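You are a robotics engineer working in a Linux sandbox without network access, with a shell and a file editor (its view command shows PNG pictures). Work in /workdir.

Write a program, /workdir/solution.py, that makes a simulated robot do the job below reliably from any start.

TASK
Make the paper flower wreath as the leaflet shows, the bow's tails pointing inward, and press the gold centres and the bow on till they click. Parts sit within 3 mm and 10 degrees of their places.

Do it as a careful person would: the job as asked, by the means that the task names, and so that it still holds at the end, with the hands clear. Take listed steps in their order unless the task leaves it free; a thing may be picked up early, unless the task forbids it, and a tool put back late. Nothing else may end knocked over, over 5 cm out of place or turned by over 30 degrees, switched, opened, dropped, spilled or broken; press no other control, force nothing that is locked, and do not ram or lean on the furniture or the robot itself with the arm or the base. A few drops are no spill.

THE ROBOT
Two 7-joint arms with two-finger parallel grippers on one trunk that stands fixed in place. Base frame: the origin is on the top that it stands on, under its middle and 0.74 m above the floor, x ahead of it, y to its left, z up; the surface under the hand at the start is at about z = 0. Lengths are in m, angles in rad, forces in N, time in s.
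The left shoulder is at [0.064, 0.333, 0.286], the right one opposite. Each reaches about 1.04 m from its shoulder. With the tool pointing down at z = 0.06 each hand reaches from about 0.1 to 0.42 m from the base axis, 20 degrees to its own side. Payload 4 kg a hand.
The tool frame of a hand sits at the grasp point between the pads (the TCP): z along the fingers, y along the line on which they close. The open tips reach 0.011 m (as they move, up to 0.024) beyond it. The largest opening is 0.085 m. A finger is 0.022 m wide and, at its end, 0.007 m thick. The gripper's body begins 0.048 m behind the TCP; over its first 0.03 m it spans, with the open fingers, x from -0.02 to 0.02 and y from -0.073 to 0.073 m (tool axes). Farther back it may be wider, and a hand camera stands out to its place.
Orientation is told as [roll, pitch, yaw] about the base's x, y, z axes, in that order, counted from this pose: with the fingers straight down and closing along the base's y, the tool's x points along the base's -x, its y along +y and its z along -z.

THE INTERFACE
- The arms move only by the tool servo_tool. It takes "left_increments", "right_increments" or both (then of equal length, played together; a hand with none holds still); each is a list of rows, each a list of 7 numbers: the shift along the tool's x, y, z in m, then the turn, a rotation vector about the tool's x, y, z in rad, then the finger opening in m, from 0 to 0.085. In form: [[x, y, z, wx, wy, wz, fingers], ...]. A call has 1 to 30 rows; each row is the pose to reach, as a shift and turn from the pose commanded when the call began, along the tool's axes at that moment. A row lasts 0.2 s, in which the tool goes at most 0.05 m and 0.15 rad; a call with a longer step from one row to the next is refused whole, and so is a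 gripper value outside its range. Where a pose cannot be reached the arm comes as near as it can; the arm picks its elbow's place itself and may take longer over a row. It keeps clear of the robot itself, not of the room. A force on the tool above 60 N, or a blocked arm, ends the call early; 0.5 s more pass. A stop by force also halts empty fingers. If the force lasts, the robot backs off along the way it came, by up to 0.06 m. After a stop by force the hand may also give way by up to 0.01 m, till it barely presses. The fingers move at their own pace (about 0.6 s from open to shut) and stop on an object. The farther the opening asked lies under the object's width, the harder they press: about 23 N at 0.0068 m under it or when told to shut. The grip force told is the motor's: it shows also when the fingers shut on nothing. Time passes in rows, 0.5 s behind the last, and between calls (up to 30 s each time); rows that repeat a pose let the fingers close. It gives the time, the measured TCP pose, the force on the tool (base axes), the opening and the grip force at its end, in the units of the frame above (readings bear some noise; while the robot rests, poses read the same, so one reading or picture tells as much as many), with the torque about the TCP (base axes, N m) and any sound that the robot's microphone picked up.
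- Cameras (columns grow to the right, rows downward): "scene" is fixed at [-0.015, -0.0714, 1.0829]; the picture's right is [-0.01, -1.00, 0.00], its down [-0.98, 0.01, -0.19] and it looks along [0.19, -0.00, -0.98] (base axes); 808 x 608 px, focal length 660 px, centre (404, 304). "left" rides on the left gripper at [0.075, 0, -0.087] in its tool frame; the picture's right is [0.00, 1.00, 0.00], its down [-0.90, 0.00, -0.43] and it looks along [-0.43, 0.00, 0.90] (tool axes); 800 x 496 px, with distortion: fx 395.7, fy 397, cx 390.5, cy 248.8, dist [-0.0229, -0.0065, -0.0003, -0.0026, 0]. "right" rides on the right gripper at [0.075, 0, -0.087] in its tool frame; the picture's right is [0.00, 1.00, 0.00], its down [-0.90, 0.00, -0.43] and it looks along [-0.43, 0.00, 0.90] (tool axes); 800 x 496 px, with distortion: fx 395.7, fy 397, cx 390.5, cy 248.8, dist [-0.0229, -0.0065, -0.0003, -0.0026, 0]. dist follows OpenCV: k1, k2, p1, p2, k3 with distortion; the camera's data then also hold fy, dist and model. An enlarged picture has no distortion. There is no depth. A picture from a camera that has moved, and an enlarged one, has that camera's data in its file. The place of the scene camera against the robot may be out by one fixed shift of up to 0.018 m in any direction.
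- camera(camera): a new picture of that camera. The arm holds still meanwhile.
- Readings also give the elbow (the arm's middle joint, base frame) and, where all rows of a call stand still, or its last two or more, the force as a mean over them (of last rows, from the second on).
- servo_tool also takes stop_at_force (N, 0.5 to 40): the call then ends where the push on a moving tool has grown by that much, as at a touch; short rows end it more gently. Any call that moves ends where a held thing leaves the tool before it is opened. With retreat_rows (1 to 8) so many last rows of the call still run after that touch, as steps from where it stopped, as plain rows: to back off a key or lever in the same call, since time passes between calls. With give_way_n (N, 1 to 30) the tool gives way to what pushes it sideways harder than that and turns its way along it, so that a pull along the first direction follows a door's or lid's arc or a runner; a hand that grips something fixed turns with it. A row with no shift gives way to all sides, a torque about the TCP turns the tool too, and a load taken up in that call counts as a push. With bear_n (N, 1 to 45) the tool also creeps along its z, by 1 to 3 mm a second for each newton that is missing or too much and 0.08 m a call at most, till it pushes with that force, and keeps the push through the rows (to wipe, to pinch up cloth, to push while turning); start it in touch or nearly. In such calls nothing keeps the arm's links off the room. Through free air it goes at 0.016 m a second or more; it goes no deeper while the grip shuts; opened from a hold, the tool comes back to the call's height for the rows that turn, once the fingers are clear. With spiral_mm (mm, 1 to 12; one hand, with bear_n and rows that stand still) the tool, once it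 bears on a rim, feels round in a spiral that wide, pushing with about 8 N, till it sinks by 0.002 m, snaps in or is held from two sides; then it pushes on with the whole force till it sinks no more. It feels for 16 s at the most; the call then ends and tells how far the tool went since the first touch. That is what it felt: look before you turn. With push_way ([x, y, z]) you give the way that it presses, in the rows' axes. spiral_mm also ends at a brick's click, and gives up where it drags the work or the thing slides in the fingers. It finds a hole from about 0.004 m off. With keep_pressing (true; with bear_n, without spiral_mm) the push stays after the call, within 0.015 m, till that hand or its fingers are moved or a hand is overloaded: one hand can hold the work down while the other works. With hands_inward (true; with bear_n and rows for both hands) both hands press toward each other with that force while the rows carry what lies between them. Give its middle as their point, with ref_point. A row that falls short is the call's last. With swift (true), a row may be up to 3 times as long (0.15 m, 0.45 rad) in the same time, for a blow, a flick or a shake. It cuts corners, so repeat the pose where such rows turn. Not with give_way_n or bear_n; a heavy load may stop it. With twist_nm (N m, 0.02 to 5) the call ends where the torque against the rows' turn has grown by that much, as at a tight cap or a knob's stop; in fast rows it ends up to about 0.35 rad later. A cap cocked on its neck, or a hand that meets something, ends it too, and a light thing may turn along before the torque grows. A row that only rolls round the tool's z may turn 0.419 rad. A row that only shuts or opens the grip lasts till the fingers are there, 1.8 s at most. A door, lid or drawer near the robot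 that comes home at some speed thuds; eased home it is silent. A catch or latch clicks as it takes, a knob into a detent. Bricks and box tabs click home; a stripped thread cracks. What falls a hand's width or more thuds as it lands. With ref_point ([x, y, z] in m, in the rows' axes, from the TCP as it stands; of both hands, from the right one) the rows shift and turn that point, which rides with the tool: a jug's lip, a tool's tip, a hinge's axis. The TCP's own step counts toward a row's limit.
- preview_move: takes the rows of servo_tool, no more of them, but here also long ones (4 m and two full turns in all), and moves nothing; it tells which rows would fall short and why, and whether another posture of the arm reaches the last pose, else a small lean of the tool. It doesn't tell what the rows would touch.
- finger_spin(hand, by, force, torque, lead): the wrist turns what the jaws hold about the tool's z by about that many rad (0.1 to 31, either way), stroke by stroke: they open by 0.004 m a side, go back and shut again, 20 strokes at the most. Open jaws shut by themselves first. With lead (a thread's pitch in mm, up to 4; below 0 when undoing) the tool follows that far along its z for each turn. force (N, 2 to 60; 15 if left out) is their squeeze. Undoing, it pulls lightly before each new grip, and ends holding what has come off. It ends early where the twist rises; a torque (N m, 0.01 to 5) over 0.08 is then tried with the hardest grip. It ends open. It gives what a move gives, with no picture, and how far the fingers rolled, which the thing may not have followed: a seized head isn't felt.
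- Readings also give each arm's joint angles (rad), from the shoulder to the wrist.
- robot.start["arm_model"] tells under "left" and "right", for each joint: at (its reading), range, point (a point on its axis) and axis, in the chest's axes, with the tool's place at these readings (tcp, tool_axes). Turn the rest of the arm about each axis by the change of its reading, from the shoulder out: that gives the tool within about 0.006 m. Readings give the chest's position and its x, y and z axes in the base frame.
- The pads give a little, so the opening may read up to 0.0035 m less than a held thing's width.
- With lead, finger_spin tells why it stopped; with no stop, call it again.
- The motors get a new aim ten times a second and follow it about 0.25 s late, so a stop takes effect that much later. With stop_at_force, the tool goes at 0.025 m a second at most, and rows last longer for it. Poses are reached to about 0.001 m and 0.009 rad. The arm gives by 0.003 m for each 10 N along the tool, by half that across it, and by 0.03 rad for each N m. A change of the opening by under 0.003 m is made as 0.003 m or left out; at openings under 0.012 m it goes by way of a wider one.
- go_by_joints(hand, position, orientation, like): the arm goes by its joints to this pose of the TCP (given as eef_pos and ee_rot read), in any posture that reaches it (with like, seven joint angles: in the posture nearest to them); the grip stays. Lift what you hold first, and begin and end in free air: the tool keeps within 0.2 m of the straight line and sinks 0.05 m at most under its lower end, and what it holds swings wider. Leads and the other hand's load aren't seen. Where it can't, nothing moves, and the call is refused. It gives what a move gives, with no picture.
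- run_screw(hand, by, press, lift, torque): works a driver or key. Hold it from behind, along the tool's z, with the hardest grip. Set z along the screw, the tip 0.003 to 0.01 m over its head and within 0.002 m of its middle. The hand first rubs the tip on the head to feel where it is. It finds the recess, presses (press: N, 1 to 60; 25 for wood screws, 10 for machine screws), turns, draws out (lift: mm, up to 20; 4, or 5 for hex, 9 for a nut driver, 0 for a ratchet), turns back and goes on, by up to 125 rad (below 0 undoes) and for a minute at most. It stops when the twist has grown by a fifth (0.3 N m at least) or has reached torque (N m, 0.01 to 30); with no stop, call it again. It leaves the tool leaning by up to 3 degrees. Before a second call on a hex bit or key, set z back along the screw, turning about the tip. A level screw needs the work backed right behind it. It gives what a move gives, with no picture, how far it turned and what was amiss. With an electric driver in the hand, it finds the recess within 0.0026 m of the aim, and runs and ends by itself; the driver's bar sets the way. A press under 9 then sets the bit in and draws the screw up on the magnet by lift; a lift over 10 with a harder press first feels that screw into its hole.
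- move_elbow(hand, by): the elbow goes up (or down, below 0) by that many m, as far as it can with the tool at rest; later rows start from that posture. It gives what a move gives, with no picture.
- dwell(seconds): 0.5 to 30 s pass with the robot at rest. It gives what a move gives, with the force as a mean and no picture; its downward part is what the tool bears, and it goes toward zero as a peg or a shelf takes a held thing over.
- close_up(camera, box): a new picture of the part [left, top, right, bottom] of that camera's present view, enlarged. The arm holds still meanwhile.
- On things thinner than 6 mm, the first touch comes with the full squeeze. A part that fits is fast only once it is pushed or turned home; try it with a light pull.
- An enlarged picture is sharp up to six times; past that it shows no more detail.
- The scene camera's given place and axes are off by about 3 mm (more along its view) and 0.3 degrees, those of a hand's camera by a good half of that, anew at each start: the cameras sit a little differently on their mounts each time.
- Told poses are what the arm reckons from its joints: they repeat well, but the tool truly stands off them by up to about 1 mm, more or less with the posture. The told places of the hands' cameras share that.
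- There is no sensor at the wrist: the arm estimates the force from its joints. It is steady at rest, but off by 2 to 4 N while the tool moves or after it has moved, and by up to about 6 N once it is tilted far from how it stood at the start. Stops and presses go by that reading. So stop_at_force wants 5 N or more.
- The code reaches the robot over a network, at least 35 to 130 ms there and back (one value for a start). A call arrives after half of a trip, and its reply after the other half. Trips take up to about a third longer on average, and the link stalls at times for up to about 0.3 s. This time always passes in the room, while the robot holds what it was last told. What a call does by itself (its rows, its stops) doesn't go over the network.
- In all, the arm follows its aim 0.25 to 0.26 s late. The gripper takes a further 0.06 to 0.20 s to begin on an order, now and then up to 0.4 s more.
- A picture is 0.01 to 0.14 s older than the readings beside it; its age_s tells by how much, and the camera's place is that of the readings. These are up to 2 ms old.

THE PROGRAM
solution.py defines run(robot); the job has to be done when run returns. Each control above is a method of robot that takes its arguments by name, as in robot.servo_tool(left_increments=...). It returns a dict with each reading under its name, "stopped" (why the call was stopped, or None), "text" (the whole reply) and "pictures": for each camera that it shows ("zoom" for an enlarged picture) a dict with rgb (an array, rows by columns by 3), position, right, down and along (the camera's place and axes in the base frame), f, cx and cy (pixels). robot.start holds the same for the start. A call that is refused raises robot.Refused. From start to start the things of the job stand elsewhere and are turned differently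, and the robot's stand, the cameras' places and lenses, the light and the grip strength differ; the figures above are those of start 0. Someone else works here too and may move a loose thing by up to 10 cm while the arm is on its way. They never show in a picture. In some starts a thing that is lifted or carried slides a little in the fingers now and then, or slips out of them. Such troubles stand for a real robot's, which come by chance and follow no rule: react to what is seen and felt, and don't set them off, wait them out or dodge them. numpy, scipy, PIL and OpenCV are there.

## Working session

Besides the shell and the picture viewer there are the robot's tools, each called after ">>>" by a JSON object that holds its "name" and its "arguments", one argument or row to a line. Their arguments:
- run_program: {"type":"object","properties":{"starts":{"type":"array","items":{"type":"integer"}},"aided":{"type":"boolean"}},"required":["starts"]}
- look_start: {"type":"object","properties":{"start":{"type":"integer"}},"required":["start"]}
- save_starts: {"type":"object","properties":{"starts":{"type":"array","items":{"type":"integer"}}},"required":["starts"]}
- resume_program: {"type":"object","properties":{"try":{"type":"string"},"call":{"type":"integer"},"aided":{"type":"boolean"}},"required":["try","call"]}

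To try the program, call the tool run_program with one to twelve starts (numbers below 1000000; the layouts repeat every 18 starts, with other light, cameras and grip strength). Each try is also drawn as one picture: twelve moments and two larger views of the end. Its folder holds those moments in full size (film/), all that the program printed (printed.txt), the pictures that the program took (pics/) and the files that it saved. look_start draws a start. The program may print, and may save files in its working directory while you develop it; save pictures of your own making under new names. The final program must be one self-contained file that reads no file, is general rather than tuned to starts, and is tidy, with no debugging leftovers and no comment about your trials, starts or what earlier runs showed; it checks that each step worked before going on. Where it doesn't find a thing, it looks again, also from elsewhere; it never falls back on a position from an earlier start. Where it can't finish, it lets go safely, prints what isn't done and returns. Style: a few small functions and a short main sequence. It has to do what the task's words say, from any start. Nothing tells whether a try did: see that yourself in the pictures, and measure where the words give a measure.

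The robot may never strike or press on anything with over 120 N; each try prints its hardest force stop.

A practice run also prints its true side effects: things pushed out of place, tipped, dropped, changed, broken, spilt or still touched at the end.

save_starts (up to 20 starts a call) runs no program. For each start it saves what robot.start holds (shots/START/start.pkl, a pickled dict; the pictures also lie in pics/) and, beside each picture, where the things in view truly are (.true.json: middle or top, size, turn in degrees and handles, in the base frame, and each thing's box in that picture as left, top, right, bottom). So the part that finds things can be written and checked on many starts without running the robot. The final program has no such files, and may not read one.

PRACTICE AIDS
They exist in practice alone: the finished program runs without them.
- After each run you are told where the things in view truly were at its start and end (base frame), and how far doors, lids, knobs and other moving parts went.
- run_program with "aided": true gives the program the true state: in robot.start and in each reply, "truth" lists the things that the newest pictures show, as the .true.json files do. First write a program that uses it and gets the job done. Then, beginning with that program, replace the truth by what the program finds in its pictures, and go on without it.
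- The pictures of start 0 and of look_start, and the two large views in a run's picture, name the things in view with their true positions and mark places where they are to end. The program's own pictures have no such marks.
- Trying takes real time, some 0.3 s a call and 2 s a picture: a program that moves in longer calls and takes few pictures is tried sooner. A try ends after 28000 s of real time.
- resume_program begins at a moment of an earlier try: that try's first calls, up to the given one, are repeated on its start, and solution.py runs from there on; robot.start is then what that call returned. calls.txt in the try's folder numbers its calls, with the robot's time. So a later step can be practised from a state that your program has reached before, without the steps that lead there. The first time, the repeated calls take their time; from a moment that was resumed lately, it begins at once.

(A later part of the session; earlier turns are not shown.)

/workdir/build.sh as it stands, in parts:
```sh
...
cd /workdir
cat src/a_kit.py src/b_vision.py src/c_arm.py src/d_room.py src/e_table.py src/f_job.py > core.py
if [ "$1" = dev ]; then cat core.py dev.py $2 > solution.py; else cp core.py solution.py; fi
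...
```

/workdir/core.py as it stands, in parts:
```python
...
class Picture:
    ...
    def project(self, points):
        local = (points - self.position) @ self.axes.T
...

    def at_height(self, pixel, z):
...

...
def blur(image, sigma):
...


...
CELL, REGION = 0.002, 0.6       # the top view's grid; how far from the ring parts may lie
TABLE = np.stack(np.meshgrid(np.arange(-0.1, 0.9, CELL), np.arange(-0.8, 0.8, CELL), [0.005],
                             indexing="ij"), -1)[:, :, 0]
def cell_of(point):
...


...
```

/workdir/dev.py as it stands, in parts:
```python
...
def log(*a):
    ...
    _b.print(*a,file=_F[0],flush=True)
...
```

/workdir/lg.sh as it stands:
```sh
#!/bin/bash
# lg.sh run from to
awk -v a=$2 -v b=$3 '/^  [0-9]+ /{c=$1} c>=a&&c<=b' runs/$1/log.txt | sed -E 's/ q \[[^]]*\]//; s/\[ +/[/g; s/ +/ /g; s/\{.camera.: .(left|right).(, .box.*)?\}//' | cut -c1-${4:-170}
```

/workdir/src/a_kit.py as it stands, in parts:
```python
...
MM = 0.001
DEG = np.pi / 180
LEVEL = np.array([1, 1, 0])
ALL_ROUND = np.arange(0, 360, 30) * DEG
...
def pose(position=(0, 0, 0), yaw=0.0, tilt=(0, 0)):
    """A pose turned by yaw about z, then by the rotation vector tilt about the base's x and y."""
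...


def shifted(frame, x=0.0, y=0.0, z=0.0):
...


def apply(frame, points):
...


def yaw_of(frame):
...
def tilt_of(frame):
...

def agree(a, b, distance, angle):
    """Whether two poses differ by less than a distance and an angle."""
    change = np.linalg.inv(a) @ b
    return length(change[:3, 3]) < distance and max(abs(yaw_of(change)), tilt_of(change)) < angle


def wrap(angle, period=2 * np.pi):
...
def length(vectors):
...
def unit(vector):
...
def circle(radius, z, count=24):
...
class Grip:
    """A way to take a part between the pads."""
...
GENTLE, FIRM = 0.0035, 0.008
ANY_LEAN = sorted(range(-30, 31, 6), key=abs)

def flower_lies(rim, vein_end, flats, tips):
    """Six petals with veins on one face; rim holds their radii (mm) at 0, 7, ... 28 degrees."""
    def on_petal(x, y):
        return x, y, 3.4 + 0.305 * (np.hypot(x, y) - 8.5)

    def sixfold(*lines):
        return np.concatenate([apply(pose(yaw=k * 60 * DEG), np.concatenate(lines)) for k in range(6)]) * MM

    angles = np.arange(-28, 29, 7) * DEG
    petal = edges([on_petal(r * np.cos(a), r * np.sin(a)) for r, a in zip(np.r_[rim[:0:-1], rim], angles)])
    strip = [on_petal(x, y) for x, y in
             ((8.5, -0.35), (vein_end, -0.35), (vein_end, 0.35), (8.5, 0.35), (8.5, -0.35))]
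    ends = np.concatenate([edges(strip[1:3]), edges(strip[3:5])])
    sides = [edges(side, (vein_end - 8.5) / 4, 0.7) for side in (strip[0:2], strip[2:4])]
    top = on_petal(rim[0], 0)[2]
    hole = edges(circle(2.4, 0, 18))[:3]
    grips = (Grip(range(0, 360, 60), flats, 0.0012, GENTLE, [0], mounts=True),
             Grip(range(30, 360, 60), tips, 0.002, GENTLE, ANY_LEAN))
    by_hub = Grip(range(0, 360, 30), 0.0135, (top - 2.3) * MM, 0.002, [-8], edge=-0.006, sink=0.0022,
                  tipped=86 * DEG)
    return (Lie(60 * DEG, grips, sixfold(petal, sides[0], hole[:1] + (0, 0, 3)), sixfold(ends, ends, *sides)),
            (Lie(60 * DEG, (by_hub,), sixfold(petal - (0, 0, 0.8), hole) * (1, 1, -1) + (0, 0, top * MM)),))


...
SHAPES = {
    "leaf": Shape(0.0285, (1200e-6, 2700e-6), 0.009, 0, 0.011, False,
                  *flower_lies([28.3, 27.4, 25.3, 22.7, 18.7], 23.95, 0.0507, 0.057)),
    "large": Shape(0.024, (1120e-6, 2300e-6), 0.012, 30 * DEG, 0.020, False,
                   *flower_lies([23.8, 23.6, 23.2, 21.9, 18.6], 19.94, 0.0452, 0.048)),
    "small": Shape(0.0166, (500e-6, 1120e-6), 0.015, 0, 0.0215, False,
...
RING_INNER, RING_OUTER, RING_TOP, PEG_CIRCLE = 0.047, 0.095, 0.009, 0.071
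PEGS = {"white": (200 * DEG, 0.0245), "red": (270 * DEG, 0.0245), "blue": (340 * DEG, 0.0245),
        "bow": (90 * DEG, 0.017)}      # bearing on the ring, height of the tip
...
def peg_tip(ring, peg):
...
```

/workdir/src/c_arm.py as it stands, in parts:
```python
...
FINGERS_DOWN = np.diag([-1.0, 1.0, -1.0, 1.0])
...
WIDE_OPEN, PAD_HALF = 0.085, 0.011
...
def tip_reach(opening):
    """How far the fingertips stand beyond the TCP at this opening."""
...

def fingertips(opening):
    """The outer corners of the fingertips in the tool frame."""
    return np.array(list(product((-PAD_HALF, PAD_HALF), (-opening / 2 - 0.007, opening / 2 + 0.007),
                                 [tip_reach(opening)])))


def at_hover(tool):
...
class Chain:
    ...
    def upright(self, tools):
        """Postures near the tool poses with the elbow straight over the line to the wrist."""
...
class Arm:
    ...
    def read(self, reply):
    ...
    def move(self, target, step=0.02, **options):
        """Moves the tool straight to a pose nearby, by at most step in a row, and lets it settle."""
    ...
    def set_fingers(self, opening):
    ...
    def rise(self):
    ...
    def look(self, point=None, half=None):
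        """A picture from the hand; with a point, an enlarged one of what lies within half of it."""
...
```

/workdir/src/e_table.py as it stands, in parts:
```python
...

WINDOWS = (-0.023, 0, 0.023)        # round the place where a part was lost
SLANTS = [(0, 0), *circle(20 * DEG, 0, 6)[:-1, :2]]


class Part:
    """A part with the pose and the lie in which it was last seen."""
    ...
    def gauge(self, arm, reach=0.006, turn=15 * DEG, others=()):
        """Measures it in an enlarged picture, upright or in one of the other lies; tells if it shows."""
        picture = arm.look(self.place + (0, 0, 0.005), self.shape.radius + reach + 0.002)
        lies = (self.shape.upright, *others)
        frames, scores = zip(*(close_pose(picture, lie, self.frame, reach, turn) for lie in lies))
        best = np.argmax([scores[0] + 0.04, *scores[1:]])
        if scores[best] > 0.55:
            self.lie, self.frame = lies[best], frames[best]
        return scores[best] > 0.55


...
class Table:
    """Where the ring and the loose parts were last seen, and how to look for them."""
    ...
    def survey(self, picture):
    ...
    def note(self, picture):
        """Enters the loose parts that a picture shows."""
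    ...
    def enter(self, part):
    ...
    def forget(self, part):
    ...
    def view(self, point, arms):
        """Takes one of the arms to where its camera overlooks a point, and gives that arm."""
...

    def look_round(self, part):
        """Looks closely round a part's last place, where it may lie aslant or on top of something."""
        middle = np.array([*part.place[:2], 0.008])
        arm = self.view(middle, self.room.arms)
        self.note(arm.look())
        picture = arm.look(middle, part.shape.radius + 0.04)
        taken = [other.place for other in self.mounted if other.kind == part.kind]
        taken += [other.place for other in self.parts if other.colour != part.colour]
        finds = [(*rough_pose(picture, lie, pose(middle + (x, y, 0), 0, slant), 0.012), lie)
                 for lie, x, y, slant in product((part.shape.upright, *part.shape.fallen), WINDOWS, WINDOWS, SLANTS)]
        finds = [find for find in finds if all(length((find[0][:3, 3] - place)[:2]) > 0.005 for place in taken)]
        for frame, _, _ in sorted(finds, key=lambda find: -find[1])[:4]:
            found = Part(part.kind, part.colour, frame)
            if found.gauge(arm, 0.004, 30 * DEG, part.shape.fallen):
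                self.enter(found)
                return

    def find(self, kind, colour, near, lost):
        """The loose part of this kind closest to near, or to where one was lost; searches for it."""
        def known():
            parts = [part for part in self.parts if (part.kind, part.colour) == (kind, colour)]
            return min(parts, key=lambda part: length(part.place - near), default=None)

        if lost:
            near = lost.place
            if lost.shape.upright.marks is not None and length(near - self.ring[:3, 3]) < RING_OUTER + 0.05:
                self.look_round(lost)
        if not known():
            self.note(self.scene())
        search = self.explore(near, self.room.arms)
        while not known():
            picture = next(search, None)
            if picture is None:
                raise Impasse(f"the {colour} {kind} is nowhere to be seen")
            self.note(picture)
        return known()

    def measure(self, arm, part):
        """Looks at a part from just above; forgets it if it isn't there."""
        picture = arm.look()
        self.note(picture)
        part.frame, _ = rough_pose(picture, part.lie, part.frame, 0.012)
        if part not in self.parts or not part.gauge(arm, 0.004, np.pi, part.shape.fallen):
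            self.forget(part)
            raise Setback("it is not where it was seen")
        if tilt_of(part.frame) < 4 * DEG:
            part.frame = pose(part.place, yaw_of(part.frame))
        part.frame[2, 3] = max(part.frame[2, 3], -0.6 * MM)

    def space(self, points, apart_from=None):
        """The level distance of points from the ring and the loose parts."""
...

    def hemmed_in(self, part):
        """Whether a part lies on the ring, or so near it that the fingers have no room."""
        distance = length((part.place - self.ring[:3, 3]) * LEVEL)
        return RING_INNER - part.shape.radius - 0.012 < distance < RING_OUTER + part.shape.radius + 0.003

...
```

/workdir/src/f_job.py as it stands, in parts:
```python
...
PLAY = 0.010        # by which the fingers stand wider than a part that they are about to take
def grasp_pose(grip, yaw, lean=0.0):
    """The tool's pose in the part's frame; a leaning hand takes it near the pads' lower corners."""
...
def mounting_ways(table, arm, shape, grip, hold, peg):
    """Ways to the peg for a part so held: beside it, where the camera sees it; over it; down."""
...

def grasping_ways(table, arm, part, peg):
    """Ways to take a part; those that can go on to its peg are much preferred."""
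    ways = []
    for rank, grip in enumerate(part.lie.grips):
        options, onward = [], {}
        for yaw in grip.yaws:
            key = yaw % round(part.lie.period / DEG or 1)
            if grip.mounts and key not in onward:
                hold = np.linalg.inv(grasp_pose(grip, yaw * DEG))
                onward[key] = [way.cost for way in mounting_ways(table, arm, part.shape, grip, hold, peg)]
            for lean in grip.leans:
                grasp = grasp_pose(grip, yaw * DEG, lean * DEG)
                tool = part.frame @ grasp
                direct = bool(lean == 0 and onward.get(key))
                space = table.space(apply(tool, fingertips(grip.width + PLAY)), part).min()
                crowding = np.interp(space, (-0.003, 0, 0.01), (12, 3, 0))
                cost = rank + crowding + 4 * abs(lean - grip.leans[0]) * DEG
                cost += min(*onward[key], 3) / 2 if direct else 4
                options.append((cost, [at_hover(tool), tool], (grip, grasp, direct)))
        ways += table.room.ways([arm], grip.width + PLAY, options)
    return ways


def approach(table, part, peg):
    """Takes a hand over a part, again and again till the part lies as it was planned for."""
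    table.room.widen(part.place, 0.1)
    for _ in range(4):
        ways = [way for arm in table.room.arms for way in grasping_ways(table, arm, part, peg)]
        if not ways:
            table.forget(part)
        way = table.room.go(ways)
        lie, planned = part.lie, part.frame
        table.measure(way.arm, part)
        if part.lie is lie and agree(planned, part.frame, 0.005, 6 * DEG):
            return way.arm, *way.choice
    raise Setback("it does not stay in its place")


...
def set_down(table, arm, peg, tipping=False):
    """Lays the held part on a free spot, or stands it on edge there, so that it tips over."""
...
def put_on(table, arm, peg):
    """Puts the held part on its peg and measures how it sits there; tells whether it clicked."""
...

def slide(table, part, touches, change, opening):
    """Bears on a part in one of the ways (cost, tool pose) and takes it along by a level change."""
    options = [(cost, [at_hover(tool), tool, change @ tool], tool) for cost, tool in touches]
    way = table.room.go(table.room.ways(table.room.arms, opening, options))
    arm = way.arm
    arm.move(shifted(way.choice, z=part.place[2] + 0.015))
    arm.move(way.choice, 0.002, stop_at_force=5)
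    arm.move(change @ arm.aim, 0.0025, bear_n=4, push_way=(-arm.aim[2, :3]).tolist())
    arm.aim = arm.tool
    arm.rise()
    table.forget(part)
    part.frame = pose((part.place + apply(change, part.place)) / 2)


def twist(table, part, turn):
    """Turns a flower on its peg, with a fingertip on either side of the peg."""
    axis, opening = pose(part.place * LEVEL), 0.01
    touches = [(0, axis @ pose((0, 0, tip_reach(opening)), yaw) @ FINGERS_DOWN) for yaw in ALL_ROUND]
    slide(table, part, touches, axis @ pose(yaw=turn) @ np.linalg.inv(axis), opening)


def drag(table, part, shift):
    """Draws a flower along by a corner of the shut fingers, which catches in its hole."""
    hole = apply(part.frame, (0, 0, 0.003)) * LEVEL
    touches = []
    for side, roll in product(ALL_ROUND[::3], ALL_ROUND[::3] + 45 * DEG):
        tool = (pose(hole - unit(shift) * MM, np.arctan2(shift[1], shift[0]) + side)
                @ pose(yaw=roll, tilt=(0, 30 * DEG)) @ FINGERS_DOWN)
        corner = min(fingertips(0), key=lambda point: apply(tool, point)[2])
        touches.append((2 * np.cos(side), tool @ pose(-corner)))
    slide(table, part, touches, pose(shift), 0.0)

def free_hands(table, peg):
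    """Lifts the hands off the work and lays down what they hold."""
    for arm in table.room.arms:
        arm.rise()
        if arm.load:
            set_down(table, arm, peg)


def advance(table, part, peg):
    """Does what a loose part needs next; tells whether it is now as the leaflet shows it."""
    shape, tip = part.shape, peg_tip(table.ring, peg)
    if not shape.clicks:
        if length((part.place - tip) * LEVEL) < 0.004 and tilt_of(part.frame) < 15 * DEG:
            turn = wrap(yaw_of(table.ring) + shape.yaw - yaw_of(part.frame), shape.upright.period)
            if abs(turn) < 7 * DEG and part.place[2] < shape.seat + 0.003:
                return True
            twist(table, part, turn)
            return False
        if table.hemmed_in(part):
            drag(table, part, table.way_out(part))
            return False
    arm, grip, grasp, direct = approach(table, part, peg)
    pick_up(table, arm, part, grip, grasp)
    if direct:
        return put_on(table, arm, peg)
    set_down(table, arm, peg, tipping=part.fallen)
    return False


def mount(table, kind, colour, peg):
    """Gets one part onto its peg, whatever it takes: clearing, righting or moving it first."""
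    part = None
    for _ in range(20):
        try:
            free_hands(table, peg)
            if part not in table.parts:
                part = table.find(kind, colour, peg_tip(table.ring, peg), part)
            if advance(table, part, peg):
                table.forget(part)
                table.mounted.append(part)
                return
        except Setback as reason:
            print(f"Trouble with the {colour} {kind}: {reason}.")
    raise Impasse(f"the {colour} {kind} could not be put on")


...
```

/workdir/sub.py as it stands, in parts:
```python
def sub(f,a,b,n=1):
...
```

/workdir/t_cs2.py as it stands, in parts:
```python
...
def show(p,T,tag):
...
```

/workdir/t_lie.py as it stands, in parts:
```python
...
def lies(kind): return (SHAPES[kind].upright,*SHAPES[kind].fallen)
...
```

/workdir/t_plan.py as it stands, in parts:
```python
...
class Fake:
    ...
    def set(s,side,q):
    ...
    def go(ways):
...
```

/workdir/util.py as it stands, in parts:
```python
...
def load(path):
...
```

```bash
cd /workdir && python - <<'E'
from sub import sub
s=open('src/f_job.py').read()
a=s.index('def slide('); b=s.index('def free_hands(')
s=s[:a]+'''def twist(table, part, turn):
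    """Turns a flower on its peg, bearing on it with a fingertip on either side of the peg."""
    opening = 0.01
    tools = [pose((*part.place[:2], part.place[2] + tip_reach(opening)), yaw) @ FINGERS_DOWN for yaw in ALL_ROUND]
    options = [(0, [at_hover(tool), tool, tool @ pose(yaw=-turn)], tool) for tool in tools]
    way = table.room.go(table.room.ways(table.room.arms, opening, options))
    arm = way.arm
    table.forget(part)
    arm.move(shifted(way.choice, z=0.015))
    arm.move(way.choice, 0.002, stop_at_force=5)
    arm.move(arm.aim @ pose(yaw=-turn), bear_n=4)
    arm.aim = arm.tool
    arm.rise()


'''+s[b:]
a=s.index('def advance('); b=s.index('def mount(')
s=s[:a]+'''def advance(table, part, peg):
    """Does what a loose part needs next; tells whether it is now as the leaflet shows it."""
    shape, off_peg = part.shape, (part.place - peg_tip(table.ring, peg)) * LEVEL
    if not shape.clicks and not part.fallen and length(off_peg) < 0.004 and part.place[2] < shape.seat + 0.003:
        turn = wrap(yaw_of(table.ring) + shape.yaw - yaw_of(part.frame), shape.upright.period)
        if abs(turn) < 8.5 * DEG:
            return True
        twist(table, part, turn)
        return False
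    arm, grip, grasp, direct = approach(table, part, peg)
    pick_up(table, arm, part, grip, grasp)
    if direct:
        return put_on(table, arm, peg)
    set_down(table, arm, peg, tipping=part.fallen)
    return False


'''+s[b:]
a=s.index('def grasping_ways('); b=s.index('def approach(')
s=s[:a]+'''def fitted_grasp(table, part, grip, yaw, lean, share):
    """The tool's pose for a grip that follows a share of the part's slant, and what its lack of room costs."""
    middle = pose((0, 0, 0.006))
    frame = levelled(part.frame @ middle, share) @ np.linalg.inv(middle)
    sides = apply(middle @ pose(yaw=yaw), [(0, grip.width / 2, 0), (0, -grip.width / 2, 0)])
    tool = shifted(frame @ grasp_pose(grip, yaw, lean), z=(apply(part.frame, sides) - apply(frame, sides))[:, 2].min())
    soles = apply(tool, fingertips(grip.width, PLAY))
    lift = max(0, (table.level(soles) - soles[:, 2]).max() + 0.5 * MM)
    crowding = np.clip(0.01 - table.space(soles, part).min(), 0, 0.014)
    return shifted(tool, z=lift), 300 * crowding + np.interp(lift, (0, 0.002, 0.03), (0, 3, 150))


def grasping_ways(table, arm, part, peg):
    """Ways to take a part; those that can go on to its peg are much preferred."""
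    ways, shares = [], (1, 0.5, 0) if tilt_of(part.frame) > DEG else (1,)
    for rank, grip in enumerate(part.lie.grips):
        options, onward = [], {}
        for yaw in grip.yaws:
            key = yaw % round(part.lie.period / DEG or 1)
            if grip.mounts and key not in onward:
                hold = np.linalg.inv(grasp_pose(grip, yaw * DEG))
                onward[key] = [way.cost for way in mounting_ways(table, arm, part.shape, grip, hold, peg)]
            for lean, share in product(grip.leans, shares):
                tool, cramp = fitted_grasp(table, part, grip, yaw * DEG, lean * DEG, share)
                direct = bool(lean == 0 and share == 1 and cramp < 5 and onward.get(key))
                cost = rank + cramp + 4 * abs(lean - grip.leans[0]) * DEG
                cost += min(*onward[key], 3) / 2 if direct else 4
                options.append((cost, [at_hover(tool), tool], (grip, np.linalg.inv(part.frame) @ tool, direct)))
        ways += table.room.ways([arm], grip.width + PLAY, options)
    return ways


'''+s[b:]
open('src/f_job.py','w').write(s)

sub('c_arm.py','''def fingertips(opening):
    """The outer corners of the fingertips in the tool frame."""
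    return np.array(list(product((-PAD_HALF, PAD_HALF), (-opening / 2 - 0.007, opening / 2 + 0.007),
                                 [tip_reach(opening)])))
''','''def fingertips(opening, play=0.0):
    """Points in the tool frame that the fingertips pass as they close by play to this opening."""
    across = np.linspace(opening / 2, (opening + play) / 2 + 0.007, 4)
    return np.array(list(product(np.linspace(-PAD_HALF, PAD_HALF, 5), [*across, *-across], [tip_reach(opening)])))
''')
sub('a_kit.py','''def agree(''','''def levelled(frame, share=0.0):
    """The frame with only a share of its tilt left."""
    return pose(frame[:3, 3], yaw_of(frame), share * tilt_of(frame) * unit(np.array([-frame[1, 2], frame[0, 2]])))


def agree(''')
sub('a_kit.py','''             Grip(range(30, 360, 60), tips, 0.002, GENTLE, ANY_LEAN))
''','''             Grip(range(30, 360, 60), tips, 0.0012, GENTLE, ANY_LEAN),
             Grip([*range(18, 360, 60), *range(30, 360, 60), *range(42, 360, 60)], tips, 0.0012, GENTLE, [0],
                  edge=0.006))
''')
s=open('src/e_table.py').read()
a=s.index('    def hemmed_in(')
s=s[:a]+'''    def level(self, points):
        """The height of the wreath, as far as it is made, under points; 0 beside it."""
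        def distance(place):
            return length((points - place) * LEVEL)

        heights = [RING_TOP * (np.abs(distance(self.ring[:3, 3]) - PEG_CIRCLE) < RING_OUTER - PEG_CIRCLE + MM)]
        heights += [height * (distance(peg_tip(self.ring, peg)) < 0.0035) for peg, (_, height) in PEGS.items()]
        for part in self.mounted:
            top = 0.013 if part.shape.clicks else petal_height(np.maximum(distance(part.place) / MM, 8.5)) * MM
            heights.append((part.shape.seat + top) * (distance(part.place) < part.shape.radius + MM))
        return np.max(heights, axis=0)

    def settle(self, part, eye):
        """Puts a part, whose height no picture tells, where the line of sight meets the wreath or the table."""
        sight = eye - part.place - (0, 0, 0.006)
        places = part.place + np.outer(np.linspace(0.02, 0, 21) - part.place[2], sight / sight[2])
        part.frame = pose(places[np.argmax(self.level(places) > places[:, 2] - MM / 2)], yaw_of(part.frame))
'''
a=s.index('    def look_round('); b=s.index('    def find(')
s=s[:a]+'''    def search_wreath(self, kind, colour):
        """Looks for a part on and beside the wreath, where it may lie aslant or on top of something."""
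        shape, middle = SHAPES[kind], self.ring[:3, 3] + (0, 0, 0.012)
        taken = [part.place for part in self.mounted + self.parts if part.kind == kind]
        arm = self.view(middle, self.room.arms)
        picture = arm.look()
        self.note(picture)
        size = round(shape.radius / CELL)
        tinted = cv2.blur(self.survey(picture)[0][colour].astype(np.float32), (size, size)) > 0.5

        def plausible(place, mask):
            return (mask[cell_of(picture.at_height(picture.project(place), TABLE[0, 0, 2]))]
                    and all(length((place - other) * LEVEL) > 0.008 for other in taken))

        near = cv2.dilate(tinted.astype(np.uint8), np.ones((13, 13)))
        windows = [place for place in middle + WINDOWS if near[cell_of(place)]]
        finds = [rough_pose(picture, shape.upright, pose(place, 0, slant), 0.012)
                 for place, slant in product(windows, SLANTS if shape.upright.marks is not None else SLANTS[:1])]
        finds = sorted((find for find in finds if plausible(find[0][:3, 3], tinted)), key=lambda find: -find[1])
        parts = [Part(kind, colour, frame) for frame, _ in finds[:6]]
        scores = [part.gauge(arm, 0.006, np.pi, shape.fallen) for part in parts]
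        if any(scores):
            part = parts[np.argmax(scores)]
            if part.lie.marks is None:
                self.settle(part, picture.position)
            self.enter(part)

'''+s[b:]
open('src/e_table.py','w').write(s)
sub('e_table.py','''WINDOWS = (-0.023, 0, 0.023)        # round the place where a part was lost
SLANTS = [(0, 0), *circle(20 * DEG, 0, 6)[:-1, :2]]
''','''WINDOWS = 0.022 * np.array([(x, y, 0) for x, y in product(range(-5, 6), repeat=2) if np.hypot(x, y) < 5.9])
SLANTS = [(0, 0), *circle(20 * DEG, 0, 6)[:-1, :2], *circle(38 * DEG, 0, 10)[:-1, :2]]
''')
sub('e_table.py','''upright or in one of the other lies; tells if it shows."""''','''upright or in one of the other lies; gives 0 if it doesn't show."""''')
sub('e_table.py','''        if scores[best] > 0.55:
            self.lie, self.frame = lies[best], frames[best]
        return scores[best] > 0.55
''','''        if scores[best] < 0.55:
            return 0
        self.lie, self.frame = lies[best], frames[best]
        return scores[best]
''')
sub('e_table.py','''            if lost.shape.upright.marks is not None and length(near - self.ring[:3, 3]) < RING_OUTER + 0.05:
                self.look_round(lost)
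''','''            if length(near - self.ring[:3, 3]) < RING_OUTER + 0.05:
                self.search_wreath(kind, colour)
''')
sub('e_table.py','''        if tilt_of(part.frame) < 4 * DEG:
            part.frame = pose(part.place, yaw_of(part.frame))
''','''        if part.lie.marks is None:
            self.settle(part, picture.position)
        elif tilt_of(part.frame) < 4 * DEG:
            part.frame = levelled(part.frame)
''')
sub('a_kit.py','''def flower_lies(''','''def petal_height(radius):
    """The height (mm) of a petal's face over the flower's base, at a radius (mm)."""
    return 3.4 + 0.305 * (radius - 8.5)


def flower_lies(''')
sub('a_kit.py','return x, y, 3.4 + 0.305 * (np.hypot(x, y) - 8.5)','return x, y, petal_height(np.hypot(x, y))')
open('x6.py','w').write('''
# experiment: drop parts over the ring
_sp=sight_peg; _dropped=set(); _rng=[]
def sight_peg(table,arm,peg):
    r=_sp(table,arm,peg); p=arm.load.part; key=(p.kind,peg)
    if not _rng: _rng.append(np.random.default_rng(int(abs(table.ring[0,3])*1e7)))
    g=_rng[0]
    if key not in _dropped and p.kind in DROP:
        _dropped.add(key); u=g.choice([0,0.3,0.5,0.7,1,1,1.3]); tip=r[0]
        here=(arm.tool@arm.load.hold)[:3,3]; off=(tip-here)*(1-u)*(1,1,0)
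        T=shifted(arm.aim,*off); tilt=g.normal(0,8*DEG,2)*(u>0); T[:3,:3]=pose(tilt=tilt)[:3,:3]@T[:3,:3]; 
        if u==0: T=shifted(T,z=-0.015)
        arm.move(T); print('drop',key,u); arm.set_fingers(arm.load.grip.width+0.006)
    return r
DROP=('leaf','large','small','centre','bow')
_tw=twist
def twist(table,part,turn): print('twist',round(turn/DEG)); _tw(table,part,turn)
_pu=pick_up
def pick_up(table,arm,part,grip,grasp):
    r=length((part.place-table.ring[:3,3])[:2])*1e3
    if r<120: print(f'pick {"fallen" if part.fallen else ""} r{r:.0f} z{part.place[2]*1e3:.0f} t{tilt_of(part.frame)/DEG:.0f} grip{part.lie.grips.index(grip)} rel{tilt_of(grasp)/DEG:.0f}')
    _pu(table,arm,part,grip,grasp)
_ro2=rough_pose
def rough_pose(p,s,g,*a): return (_ro if a==(0.012,) and abs(g[2,3]-0.012)<1e-9 else _ro2)(p,s,g,*a)
_sw=Table.search_wreath
def _sw2(s,*a):
    t=_time.time(); _sw(s,*a); log('search took',_time.time()-t)
Table.search_wreath=_sw2
def print(*a):
    log('!!',*a)
    if 'left the fingers' not in str(a[0]): _b.print(f'[{_C[0]}]',*[str(x)[:200].replace('Trouble with the ','') for x in a])
''')
E
./build.sh dev x6.py; timeout 500 python t_plan.py 10 6 1
```

```text
10 cpu 10 swings 65 t 506 [[-0.0, 0.0], [0.6, 0.0]] | l | r* R0 l | l | l | r L15 | l | r* l | l | r* l | r* t12 R3 l | l | r 
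6 cpu 8 swings 51 t 454 [[-0.0, 0.0], [0.4, 0.0]] | l | l R8 | l* L5 r | r | l | r | l | l | r | r | l | l* r | r 
1 cpu 8 swings 49 t 427 [[0.1, 0.0], [-0.5, 0.0]] | l | r | r | l* t12 l | r | r* t6 r | l | l | l | l | l R11 | l L4 | r 
```

>>> {"name": "run_program", "arguments": {
  "starts": [21,26,30],
  "aided": true
}}

```text
start 21: the program ran to its end; ended at 760 s after 497 calls; force stops 0; side effects: none; picture: runs/029_start21/film.png
truly, at the start (base frame, m): wreath ring middle [0.285, 0.049, 0.012], turned -82.0 degrees; leaf rosette middle [0.276, 0.221, 0.005], turned -149.0 degrees; large white flower middle [0.114, -0.049, 0.004], turned 41.0 degrees; small white flower middle [0.416, 0.337, 0.003], turned 0.0 degrees; leaf rosette middle [0.202, -0.169, 0.005], turned -79.0 degrees; large red flower middle [0.175, 0.248, 0.004], turned 116.0 degrees; small red flower middle [0.339, -0.134, 0.003], turned 18.0 degrees; leaf rosette middle [0.262, 0.312, 0.005], turned 51.0 degrees; large blue flower middle [0.092, -0.201, 0.004], turned 101.0 degrees; small blue flower middle [0.361, 0.208, 0.003], turned 107.0 degrees; gold flower centre middle [0.352, 0.357, 0.006], turned -24.0 degrees; gold flower centre middle [0.369, 0.31, 0.006], turned 155.0 degrees; gold flower centre middle [0.359, -0.197, 0.006], turned 142.0 degrees; purple paper bow middle [0.087, 0.084, 0.006], turned -47.0 degrees; wreath leaflet middle [0.53, 0.095, 0.133], turned -90.0 degrees
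truly, at the end (base frame, m): wreath ring middle [0.285, 0.049, 0.012], turned -82.0 degrees; leaf rosette middle [0.253, 0.111, 0.014], turned -142.0 degrees; large white flower middle [0.252, 0.111, 0.016], turned 69.0 degrees; small white flower middle [0.259, 0.062, 0.003], turned -40.0 degrees; leaf rosette middle [0.215, 0.039, 0.014], turned -84.0 degrees; large red flower middle [0.215, 0.039, 0.016], turned 128.0 degrees; small red flower middle [0.339, -0.134, 0.003], turned 18.0 degrees; leaf rosette middle [0.271, -0.021, 0.014], turned 36.0 degrees; large blue flower middle [0.271, -0.021, 0.016], turned 128.0 degrees; small blue flower middle [0.361, 0.208, 0.003], turned 107.0 degrees; gold flower centre middle [0.352, 0.357, 0.006], turned -24.0 degrees; gold flower centre middle [0.369, 0.31, 0.006], turned 155.0 degrees; gold flower centre middle [0.359, -0.197, 0.006], turned 142.0 degrees; purple paper bow middle [0.087, 0.084, 0.006], turned -47.0 degrees; wreath leaflet middle [0.53, 0.095, 0.133], turned -90.0 degrees
p ('leaf', 'red') 0.3
[81] pick  r55 z12 t22 grip0 rel0
[110] drop ('leaf', 'blue') 0.5
[123] pick  r54 z11 t21 grip0 rel10
[162] white large: the fingers did not close on it.
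[166] white large: it is not where it was seen.
[176] drop ('large', 'white') 0.3
[191] pick  r75 z14 t25 grip1 rel6
[232] drop ('large', 'red') 0.3
[247] pick  r85 z14 t21 grip0 rel0
[275] drop ('large', 'blue') 1.0
[288] pick  r113 z2 t21 grip0 rel21
[332] drop ('small', 'white') 1.0
[345] pick  r29 z-0 t0 grip1 rel30
[349] white small: the fingers did not close on it.
[356] pick  r29 z0 t0 grip1 rel30
[360] white small: the fingers did not close on it.
[364] pick  r29 z-0 t0 grip1 rel18
[368] white small: the fingers did not close on it.
[372] pick  r29 z-0 t0 grip1 rel18
[376] white small: the fingers did not close on it.
[380] pick  r29 z-0 t0 grip1 rel18
[384] white small: the fingers did not close on it.
[388] pick  r29 z0 t0 grip1 rel18
[392] white small: the fingers did not close on it.
[396] pick  r29 z0 t0 grip1 rel18
[400] white small: the fingers did not close on it.
[404] pick  r29 z-0 t0 grip1 rel24
[408] white small: the fingers did not close on it.
[412] pick  r29 z-0 t0 grip1 rel24
[416] white small: the fingers did not close on it.
[420] pick  r29 z-0 t0 grip1 rel24
[424] white small: the fingers did not close on it.
[428] pick  r29 z-0 t0 grip1 rel24
[432] white small: the fingers did not close on it.
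[436] pick  r29 z-0 t0 grip1 rel24
[440] white small: the fingers did not close on it.
[444] pick  r29 z0 t0 grip1 rel24
[448] white small: the fingers did not close on it.
[452] pick  r29 z-0 t0 grip1 rel30
[456] white small: the fingers did not close on it.
[460] pick  r29 z-0 t0 grip1 rel24
[464] white small: the fingers did not close on it.
[468] pick  r29 z0 t0 grip1 rel18
[472] white small: the fingers did not close on it.
[476] pick  r29 z-0 t0 grip1 rel18
[480] white small: the fingers did not close on it.
[484] pick  r29 z0 t0 grip1 rel24
[488] white small: the fingers did not close on it.
[492] pick  r29 z-0 t0 grip1 rel24
[496] white small: the fingers did not close on it.
[497] Stopped: the white small could not be put on.
[497] Not done: the white small on the white peg.
[497] Not done: the red small on the red peg.
[497] Not done: the blue small on the blue peg.
[497] Not done: the gold centre on the white peg.
[497] Not done: the gold centre on the red peg.
[497] Not done: the gold centre on the blue peg.
[497] Not done: the purple bow on the bow peg.

start 26: the program ran to its end; ended at 987 s after 638 calls; force stops 0; side effects: none; picture: runs/029_start26/film.png
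truly, at the start (base frame, m): wreath ring middle [0.33, -0.156, 0.012], turned -91.0 degrees; leaf rosette middle [0.484, 0.209, 0.005], turned -78.0 degrees; large white flower middle [0.214, -0.332, 0.004], turned -68.0 degrees; small white flower middle [0.367, 0.227, 0.003], turned -90.0 degrees; leaf rosette middle [0.123, -0.047, 0.005], turned 15.0 degrees; large red flower middle [0.437, 0.116, 0.004], turned 62.0 degrees; small red flower middle [0.141, -0.234, 0.003], turned 134.0 degrees; leaf rosette middle [0.297, 0.009, 0.005], turned -157.0 degrees; large blue flower middle [0.367, -0.445, 0.004], turned 63.0 degrees; small blue flower middle [0.317, 0.143, 0.003], turned -15.0 degrees; gold flower centre middle [0.379, 0.024, 0.006], turned 74.0 degrees; gold flower centre middle [0.148, 0.048, 0.006], turned -21.0 degrees; gold flower centre middle [0.209, -0.451, 0.006], turned -31.0 degrees; purple paper bow middle [0.075, -0.17, 0.006], turned -8.0 degrees; wreath leaflet middle [0.604, -0.141, 0.133], turned -90.0 degrees; blue snowflake t-shirt middle [0.376, -0.796, 0.024], its own corners (two of the hem, then the upper outer ends) [[0.353, -0.781, 0.002], [0.298, -0.754, 0.003], [0.314, -0.738, 0.004], [0.444, -0.819, 0.001]], the middle of its top edge [0.342, -0.681, 0.002], 26% lying open
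truly, at the end (base frame, m): wreath ring middle [0.333, -0.154, 0.012], turned -91.0 degrees; leaf rosette middle [0.307, -0.22, 0.014], turned -151.0 degrees; large white flower middle [0.31, -0.087, 0.016], turned 0.0 degrees; small white flower middle [0.31, -0.087, 0.018], turned -151.0 degrees; leaf rosette middle [0.262, -0.153, 0.014], turned -23.0 degrees; large red flower middle [0.262, -0.153, 0.016], turned 0.0 degrees; small red flower middle [0.262, -0.152, 0.018], turned 149.0 degrees; leaf rosette middle [0.31, -0.087, 0.014], turned -151.0 degrees; large blue flower middle [0.307, -0.22, 0.016], turned 180.0 degrees; small blue flower middle [0.307, -0.17, 0.003], turned -85.0 degrees; gold flower centre middle [0.379, 0.024, 0.006], turned 74.0 degrees; gold flower centre middle [0.148, 0.048, 0.006], turned -21.0 degrees; gold flower centre middle [0.209, -0.451, 0.006], turned -31.0 degrees; purple paper bow middle [0.075, -0.17, 0.006], turned -8.0 degrees; wreath leaflet middle [0.604, -0.141, 0.133], turned -90.0 degrees
[21] drop ('leaf', 'white') 0.5
[36] pick  r98 z5 t28 grip0 rel0
[67] drop ('leaf', 'red') 1.0
[82] pick  r116 z0 t7 grip1 rel13
[124] drop ('leaf', 'blue') 0.5
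[140] pick  r58 z13 t29 grip2 rel30
[181] drop ('large', 'white') 1.0
[196] pick  r97 z6 t34 grip2 rel33
[238] drop ('large', 'red') 1.0
[253] pick  r23 z1 t4 grip2 rel0
[257] red large: the fingers did not close on it.
[264] pick  r25 z-0 t4 grip0 rel0
[317] drop ('large', 'blue') 1.3
[330] pick  r18 z1 t0 grip1 rel12
[370] drop ('small', 'white') 0.7
[383] pick  r113 z0 t0 grip0 rel0
[412] drop ('small', 'red') 1.3
[428] pick  r115 z0 t0 grip0 rel0
[455] drop ('small', 'blue') 1.0
[468] pick  r29 z0 t0 grip1 rel0
[472] blue small: the fingers did not close on it.
[476] pick  r29 z0 t0 grip1 rel0
[480] blue small: the fingers did not close on it.
[484] pick  r29 z0 t0 grip1 rel0
[488] blue small: the fingers did not close on it.
[492] pick  r29 z1 t0 grip1 rel0
[496] blue small: the fingers did not close on it.
[500] pick  r29 z0 t0 grip1 rel0
[504] blue small: the fingers did not close on it.
[508] pick  r30 z1 t0 grip1 rel0
[512] blue small: the fingers did not close on it.
[519] pick  r31 z-1 t0 grip1 rel30
[535] pick  r30 z-1 t0 grip1 rel30
[539] blue small: the fingers did not close on it.
[543] pick  r30 z-1 t0 grip1 rel30
[547] blue small: the fingers did not close on it.
[551] pick  r30 z-1 t0 grip1 rel30
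[555] blue small: the fingers did not close on it.
[559] pick  r30 z-1 t0 grip1 rel30
[563] blue small: the fingers did not close on it.
[567] pick  r30 z-1 t0 grip1 rel30
[571] blue small: the fingers did not close on it.
[575] pick  r30 z-1 t0 grip1 rel30
[579] blue small: the fingers did not close on it.
[584] pick  r30 z-1 t0 grip2 rel0
[588] blue small: the fingers did not close on it.
[593] pick  r30 z-1 t0 grip1 rel30
[597] blue small: the fingers did not close on it.
[602] pick  r29 z1 t0 grip2 rel0
[606] blue small: the fingers did not close on it.
[610] pick  r29 z0 t0 grip1 rel0
[626] pick  r28 z1 t0 grip1 rel0
[630] blue small: the fingers did not close on it.
[634] pick  r28 z0 t0 grip1 rel0
[638] Stopped: the blue small could not be put on.
[638] Not done: the blue small on the blue peg.
[638] Not done: the gold centre on the white peg.
[638] Not done: the gold centre on the red peg.
[638] Not done: the gold centre on the blue peg.
[638] Not done: the purple bow on the bow peg.

start 30: the program ran to its end; ended at 1801 s after 1105 calls; force stops 0; side effects: none; picture: runs/029_start30/film.png
truly, at the start (base frame, m): wreath ring middle [0.277, 0.092, 0.012], turned -88.0 degrees; leaf rosette middle [0.065, 0.211, 0.005], turned -68.0 degrees; large white flower middle [0.358, -0.149, 0.004], turned 146.0 degrees; small white flower middle [0.264, 0.299, 0.003], turned -146.0 degrees; leaf rosette middle [0.078, -0.095, 0.005], turned -167.0 degrees; large red flower middle [0.408, 0.334, 0.004], turned -2.0 degrees; small red flower middle [0.142, -0.17, 0.003], turned 42.0 degrees; leaf rosette middle [0.16, 0.269, 0.005], turned 75.0 degrees; large blue flower middle [0.324, -0.059, 0.004], turned 154.0 degrees; small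 blue flower middle [0.298, 0.46, 0.003], turned 18.0 degrees; gold flower centre middle [0.139, 0.177, 0.006], turned -114.0 degrees; gold flower centre middle [0.325, 0.256, 0.006], turned 18.0 degrees; gold flower centre middle [0.251, -0.096, 0.006], turned 76.0 degrees; purple paper bow middle [0.243, -0.05, 0.006], turned -1.0 degrees; wreath leaflet middle [0.556, 0.082, 0.133], turned -89.0 degrees
truly, at the end (base frame, m): wreath ring middle [0.277, 0.096, 0.012], turned -90.0 degrees; leaf rosette middle [0.206, 0.096, 0.014], turned -154.0 degrees; large white flower middle [0.252, 0.164, 0.016], turned 169.0 degrees; small white flower middle [0.252, 0.163, 0.018], turned -101.0 degrees; leaf rosette middle [0.253, 0.03, 0.014], turned 150.0 degrees; large red flower middle [0.206, 0.096, 0.016], turned -58.0 degrees; small red flower middle [0.206, 0.096, 0.018], turned 91.0 degrees; leaf rosette middle [0.252, 0.163, 0.014], turned 29.0 degrees; large blue flower middle [0.253, 0.029, 0.016], turned -178.0 degrees; small blue flower middle [0.253, 0.03, 0.018], turned -29.0 degrees; gold flower centre middle [0.264, 0.516, 0.006], turned 172.0 degrees; gold flower centre middle [0.252, 0.163, 0.025], turned 10.0 degrees; gold flower centre middle [0.251, -0.096, 0.006], turned 76.0 degrees; purple paper bow middle [0.243, -0.05, 0.006], turned -1.0 degrees; wreath leaflet middle [0.556, 0.082, 0.133], turned -89.0 degrees
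tre: it is not where it was seen.
[503] drop ('centre', 'white') 1.3
[519] pick fallen r112 z0 t0 grip1 rel24
[579] gold centre: it does not go on its peg.
[635] gold centre: it does not go on its peg.
[662] gold centre: it does not stay in its place.
[686] gold centre: it does not stay in its place.
[726] gold centre: it does not go on its peg.
[782] gold centre: it is not on its peg.
[790] gold centre: it is not where it was seen.
[813] gold centre: it does not stay in its place.
[826] gold centre: it is not where it was seen.
[848] pick fallen r69 z18 t0 grip1 rel24
[917] gold centre: it is not where it was seen.
[945] gold centre: it is not where it was seen.
[950] gold centre: it is not where it was seen.
[964] pick  r69 z20 t0 grip0 rel12
[968] gold centre: the fingers did not close on it.
[972] pick  r69 z20 t0 grip0 rel6
[976] gold centre: the fingers did not close on it.
[980] pick  r69 z20 t0 grip0 rel6
[984] gold centre: the fingers did not close on it.
[988] pick  r69 z20 t0 grip0 rel6
[992] gold centre: the fingers did not close on it.
[996] pick  r69 z20 t0 grip0 rel6
[1000] gold centre: the fingers did not close on it.
[1004] pick  r69 z20 t0 grip0 rel6
[1008] gold centre: the fingers did not close on it.
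[1012] pick  r69 z20 t0 grip0 rel6
[1016] gold centre: the fingers did not close on it.
[1020] pick  r69 z20 t0 grip0 rel6
[1024] gold centre: the fingers did not close on it.
[1028] pick  r69 z20 t0 grip0 rel6
[1032] gold centre: the fingers did not close on it.
[1036] pick  r69 z20 t0 grip0 rel6
[1040] gold centre: the fingers did not close on it.
[1044] pick  r69 z20 t0 grip0 rel6
[1048] gold centre: the fingers did not close on it.
[1052] pick  r69 z20 t0 grip0 rel6
[1056] gold centre: the fingers did not close on it.
[1060] pick  r69 z20 t0 grip0 rel6
[1064] gold centre: the fingers did not close on it.
[1068] pick  r69 z20 t0 grip0 rel6
[1072] gold centre: the fingers did not close on it.
[1076] pick  r69 z20 t0 grip0 rel12
[1080] gold centre: the fingers did not close on it.
[1084] pick  r69 z20 t0 grip0 rel12
[1088] gold centre: the fingers did not close on it.
[1092] pick  r69 z20 t0 grip0 rel12
[1096] gold centre: the fingers did not close on it.
[1100] pick  r69 z20 t0 grip0 rel12
[1104] gold centre: the fingers did not close on it.
[1105] Stopped: the gold centre could not be put on.
[1105] Not done: the gold centre on the red peg.
[1105] Not done: the gold centre on the blue peg.
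[1105] Not done: the purple bow on the bow peg.
```

```bash
cd /workdir && ./lg.sh 029_start30 502 545 135 | grep -v " rough\|camera" | cut -c1-135
```

```text
 502 close_up 
 peg [250.285 157.958 24.5 ] [249.269 158.545 24.5 ]
 503 t809 se r [200.6 127. 74.6] [17. -3.3 -149. ] w 12.5 g 25.6 F [-1.8, 0.2, 0.3] 
!! drop ('centre', 'white') 1.3
 504 t811 se r [200.4 127. 75.4] [17. -3.3 -149. ] w 19.1 g 0.0 F [-1.0, 0.5, 0.9] 
!! Trouble with the gold centre: the part left the fingers.
 505 t813 go r [276. 92.5 247.1] [-0.2 0. -150. ] w 19.1 g 0.0 F [-1.3, 0.8, 0.0] 
 way right cost 0.1 clear [233.98 82.043 108.512] 
 507 close_up 
search took 4.536958932876587
 508 t816 se r [275.6 92.7 247. ] [-0.1 0. -149.9] w 23.0 g 0.0 F [-1.4, 0.8, -0.4] 
 509 t825 go r [187.3 162.3 74.8] [-0.2 18. 18.1] w 23.0 g 0.0 F [-0.6, -0.3, -0.4] 
 way right cost 9.8 clear [218.721 101.224 82.06 ] width 0.0125 direct False
 511 close_up 
 512 t832 go r [193.5 172.9 110.5] [-0.3 -0.1 -42.1] w 23.0 g 0.1 F [-1.4, -1.0, -1.0] 
 513 t834 go r [187.1 161.6 74.8] [0.2 0.1 -42.1] w 23.0 g 0.0 F [-2.8, -1.3, -0.2] 
 way right cost 1.6 clear [215.294 98.929 55.895] width 0.0125 direct True
 515 close_up 
 516 t837 go r [193.4 172.9 109.8] [0.2 0.1 -43.9] w 23.0 g 0.1 F [0.1, -2.6, -0.9] 
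 517 t840 go r [179.5 158.2 74.9] [-0.1 -24.1 21.3] w 23.0 g 0.0 F [-0.5, -2.4, 1.0] 
 way right cost 13.5 clear [222.768 99.276 42.098] width 0.0125 direct False
 519 close_up 
!! pick fallen r112 z0 t0 grip1 rel24
 520 t843 se r [179.7 158.9 48.9] [-0.1 -23.9 21.2] w 23.0 g 0.1 F [-0.7, -0.8, 0.1] 
 521 t845 se r [180.3 159.1 29.4] [0. -23.9 21.2] w 23.0 g 0.1 F [-0.7, -1.2, 1.0] 
 522 t847 se r [180.3 159. 29.3] [0. -23.9 21.2] w 11.7 g 28.7 F [-0.7, -1.2, 1.0] 
 523 t849 se r [180.3 159.2 75.1] [0. -23.9 21.2] w 11.7 g 28.8 F [-2.6, -0.8, 1.2] 
 524 t855 go r [198.7 -86.9 110.1] [0.1 -0.2 -113.9] w 11.7 g 28.5 F [0.1, 0.2, 0.4] 
 525 t858 go r [295.1 202.2 72.3] [-0.2 35.4 -116.2] w 11.7 g 29.2 F [-0.3, -2.2, 1.1] 
 526 t860 go r [340.2 384.1 74.8] [-0.1 70. -120.1] w 11.7 g 28.0 F [-1.0, -2.4, 1.8] 
 way right cost 2.2 clear [84.679 111.441 110.601] 
 527 t862 se r [340.4 384. 33.5] [-0.1 70. -120.2] w 11.7 g 28.7 F [-1.3, -2.8, 2.0] 
 528 t865 se r [340.7 384.5 20.6] [0. 69.7 -120.1] w 11.7 g 28.4 F [-2.3, -1.6, 5.4] 
 529 t866 se r [340.8 384.5 20.5] [-0.4 69.7 -120.5] w 26.9 g 0.0 F [-2.1, -1.7, 4.7] 
 530 t868 se r [340.1 383.5 74.9] [-0.5 70. -120.5] w 26.9 g 0.1 F [-1.3, -3.7, 0.5] 
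 531 t873 go r [435.1 291.7 166.6] [-7.1 46.5 -131.4] w 26.9 g 0.1 F [-1.0, -2.1, 0.7] 
 532 t876 go r [443.9 79. 288.2] [-4.8 23.8 -137.8] w 26.9 g 0.0 F [-1.7, -0.9, 0.8] 
 533 t879 go r [318.8 -179. 419.9] [-0.2 0.3 -150. ] w 26.9 g 0.1 F [-0.2, -0.7, 0.1] 
 534 t881 go r [359.8 -329. 420. ] [-0.2 0.1 -180. ] w 26.9 g 0.0 F [-0.8, -0.4, 0.1] 
 535 t883 se l [359.8 328.5 420.1] [0.1 0.2 -179.9] w 22.2 g 0.2 F [-0.5, 1.4, -0.6] 
 536 t885 go l [408.1 371.2 228.6] [-0.1 0.3 -140.1] w 22.2 g 0.1 F [-1.1, 0.8, 0.5] 
 537 t888 go l [349.9 399.7 74.6] [-0.1 0. -99.9] w 22.2 g 0.0 F [0.6, 0.5, 0.2] 
 way left cost 0.6 clear [112.389 143.166 185.677] width 0.0125 direct True
 539 close_up 
 540 t899 go l [351.6 395.5 74.6] [-0.2 -0.2 84.2] w 22.2 g 0.1 F [-1.4, 0.9, 0.1] 
 way left cost 4.9 clear [108.782 178.423 180.251] width 0.0125 direct False
 542 close_up 
 543 t902 go l [352.5 406.6 74.6] [0.2 0. 90.1] w 22.2 g 0.0 F [-0.5, -0.5, -0.2] 
 way left cost 0.1 clear [120.001 171.586 187.682] width 0.0125 direct True
 545 close_up 
```

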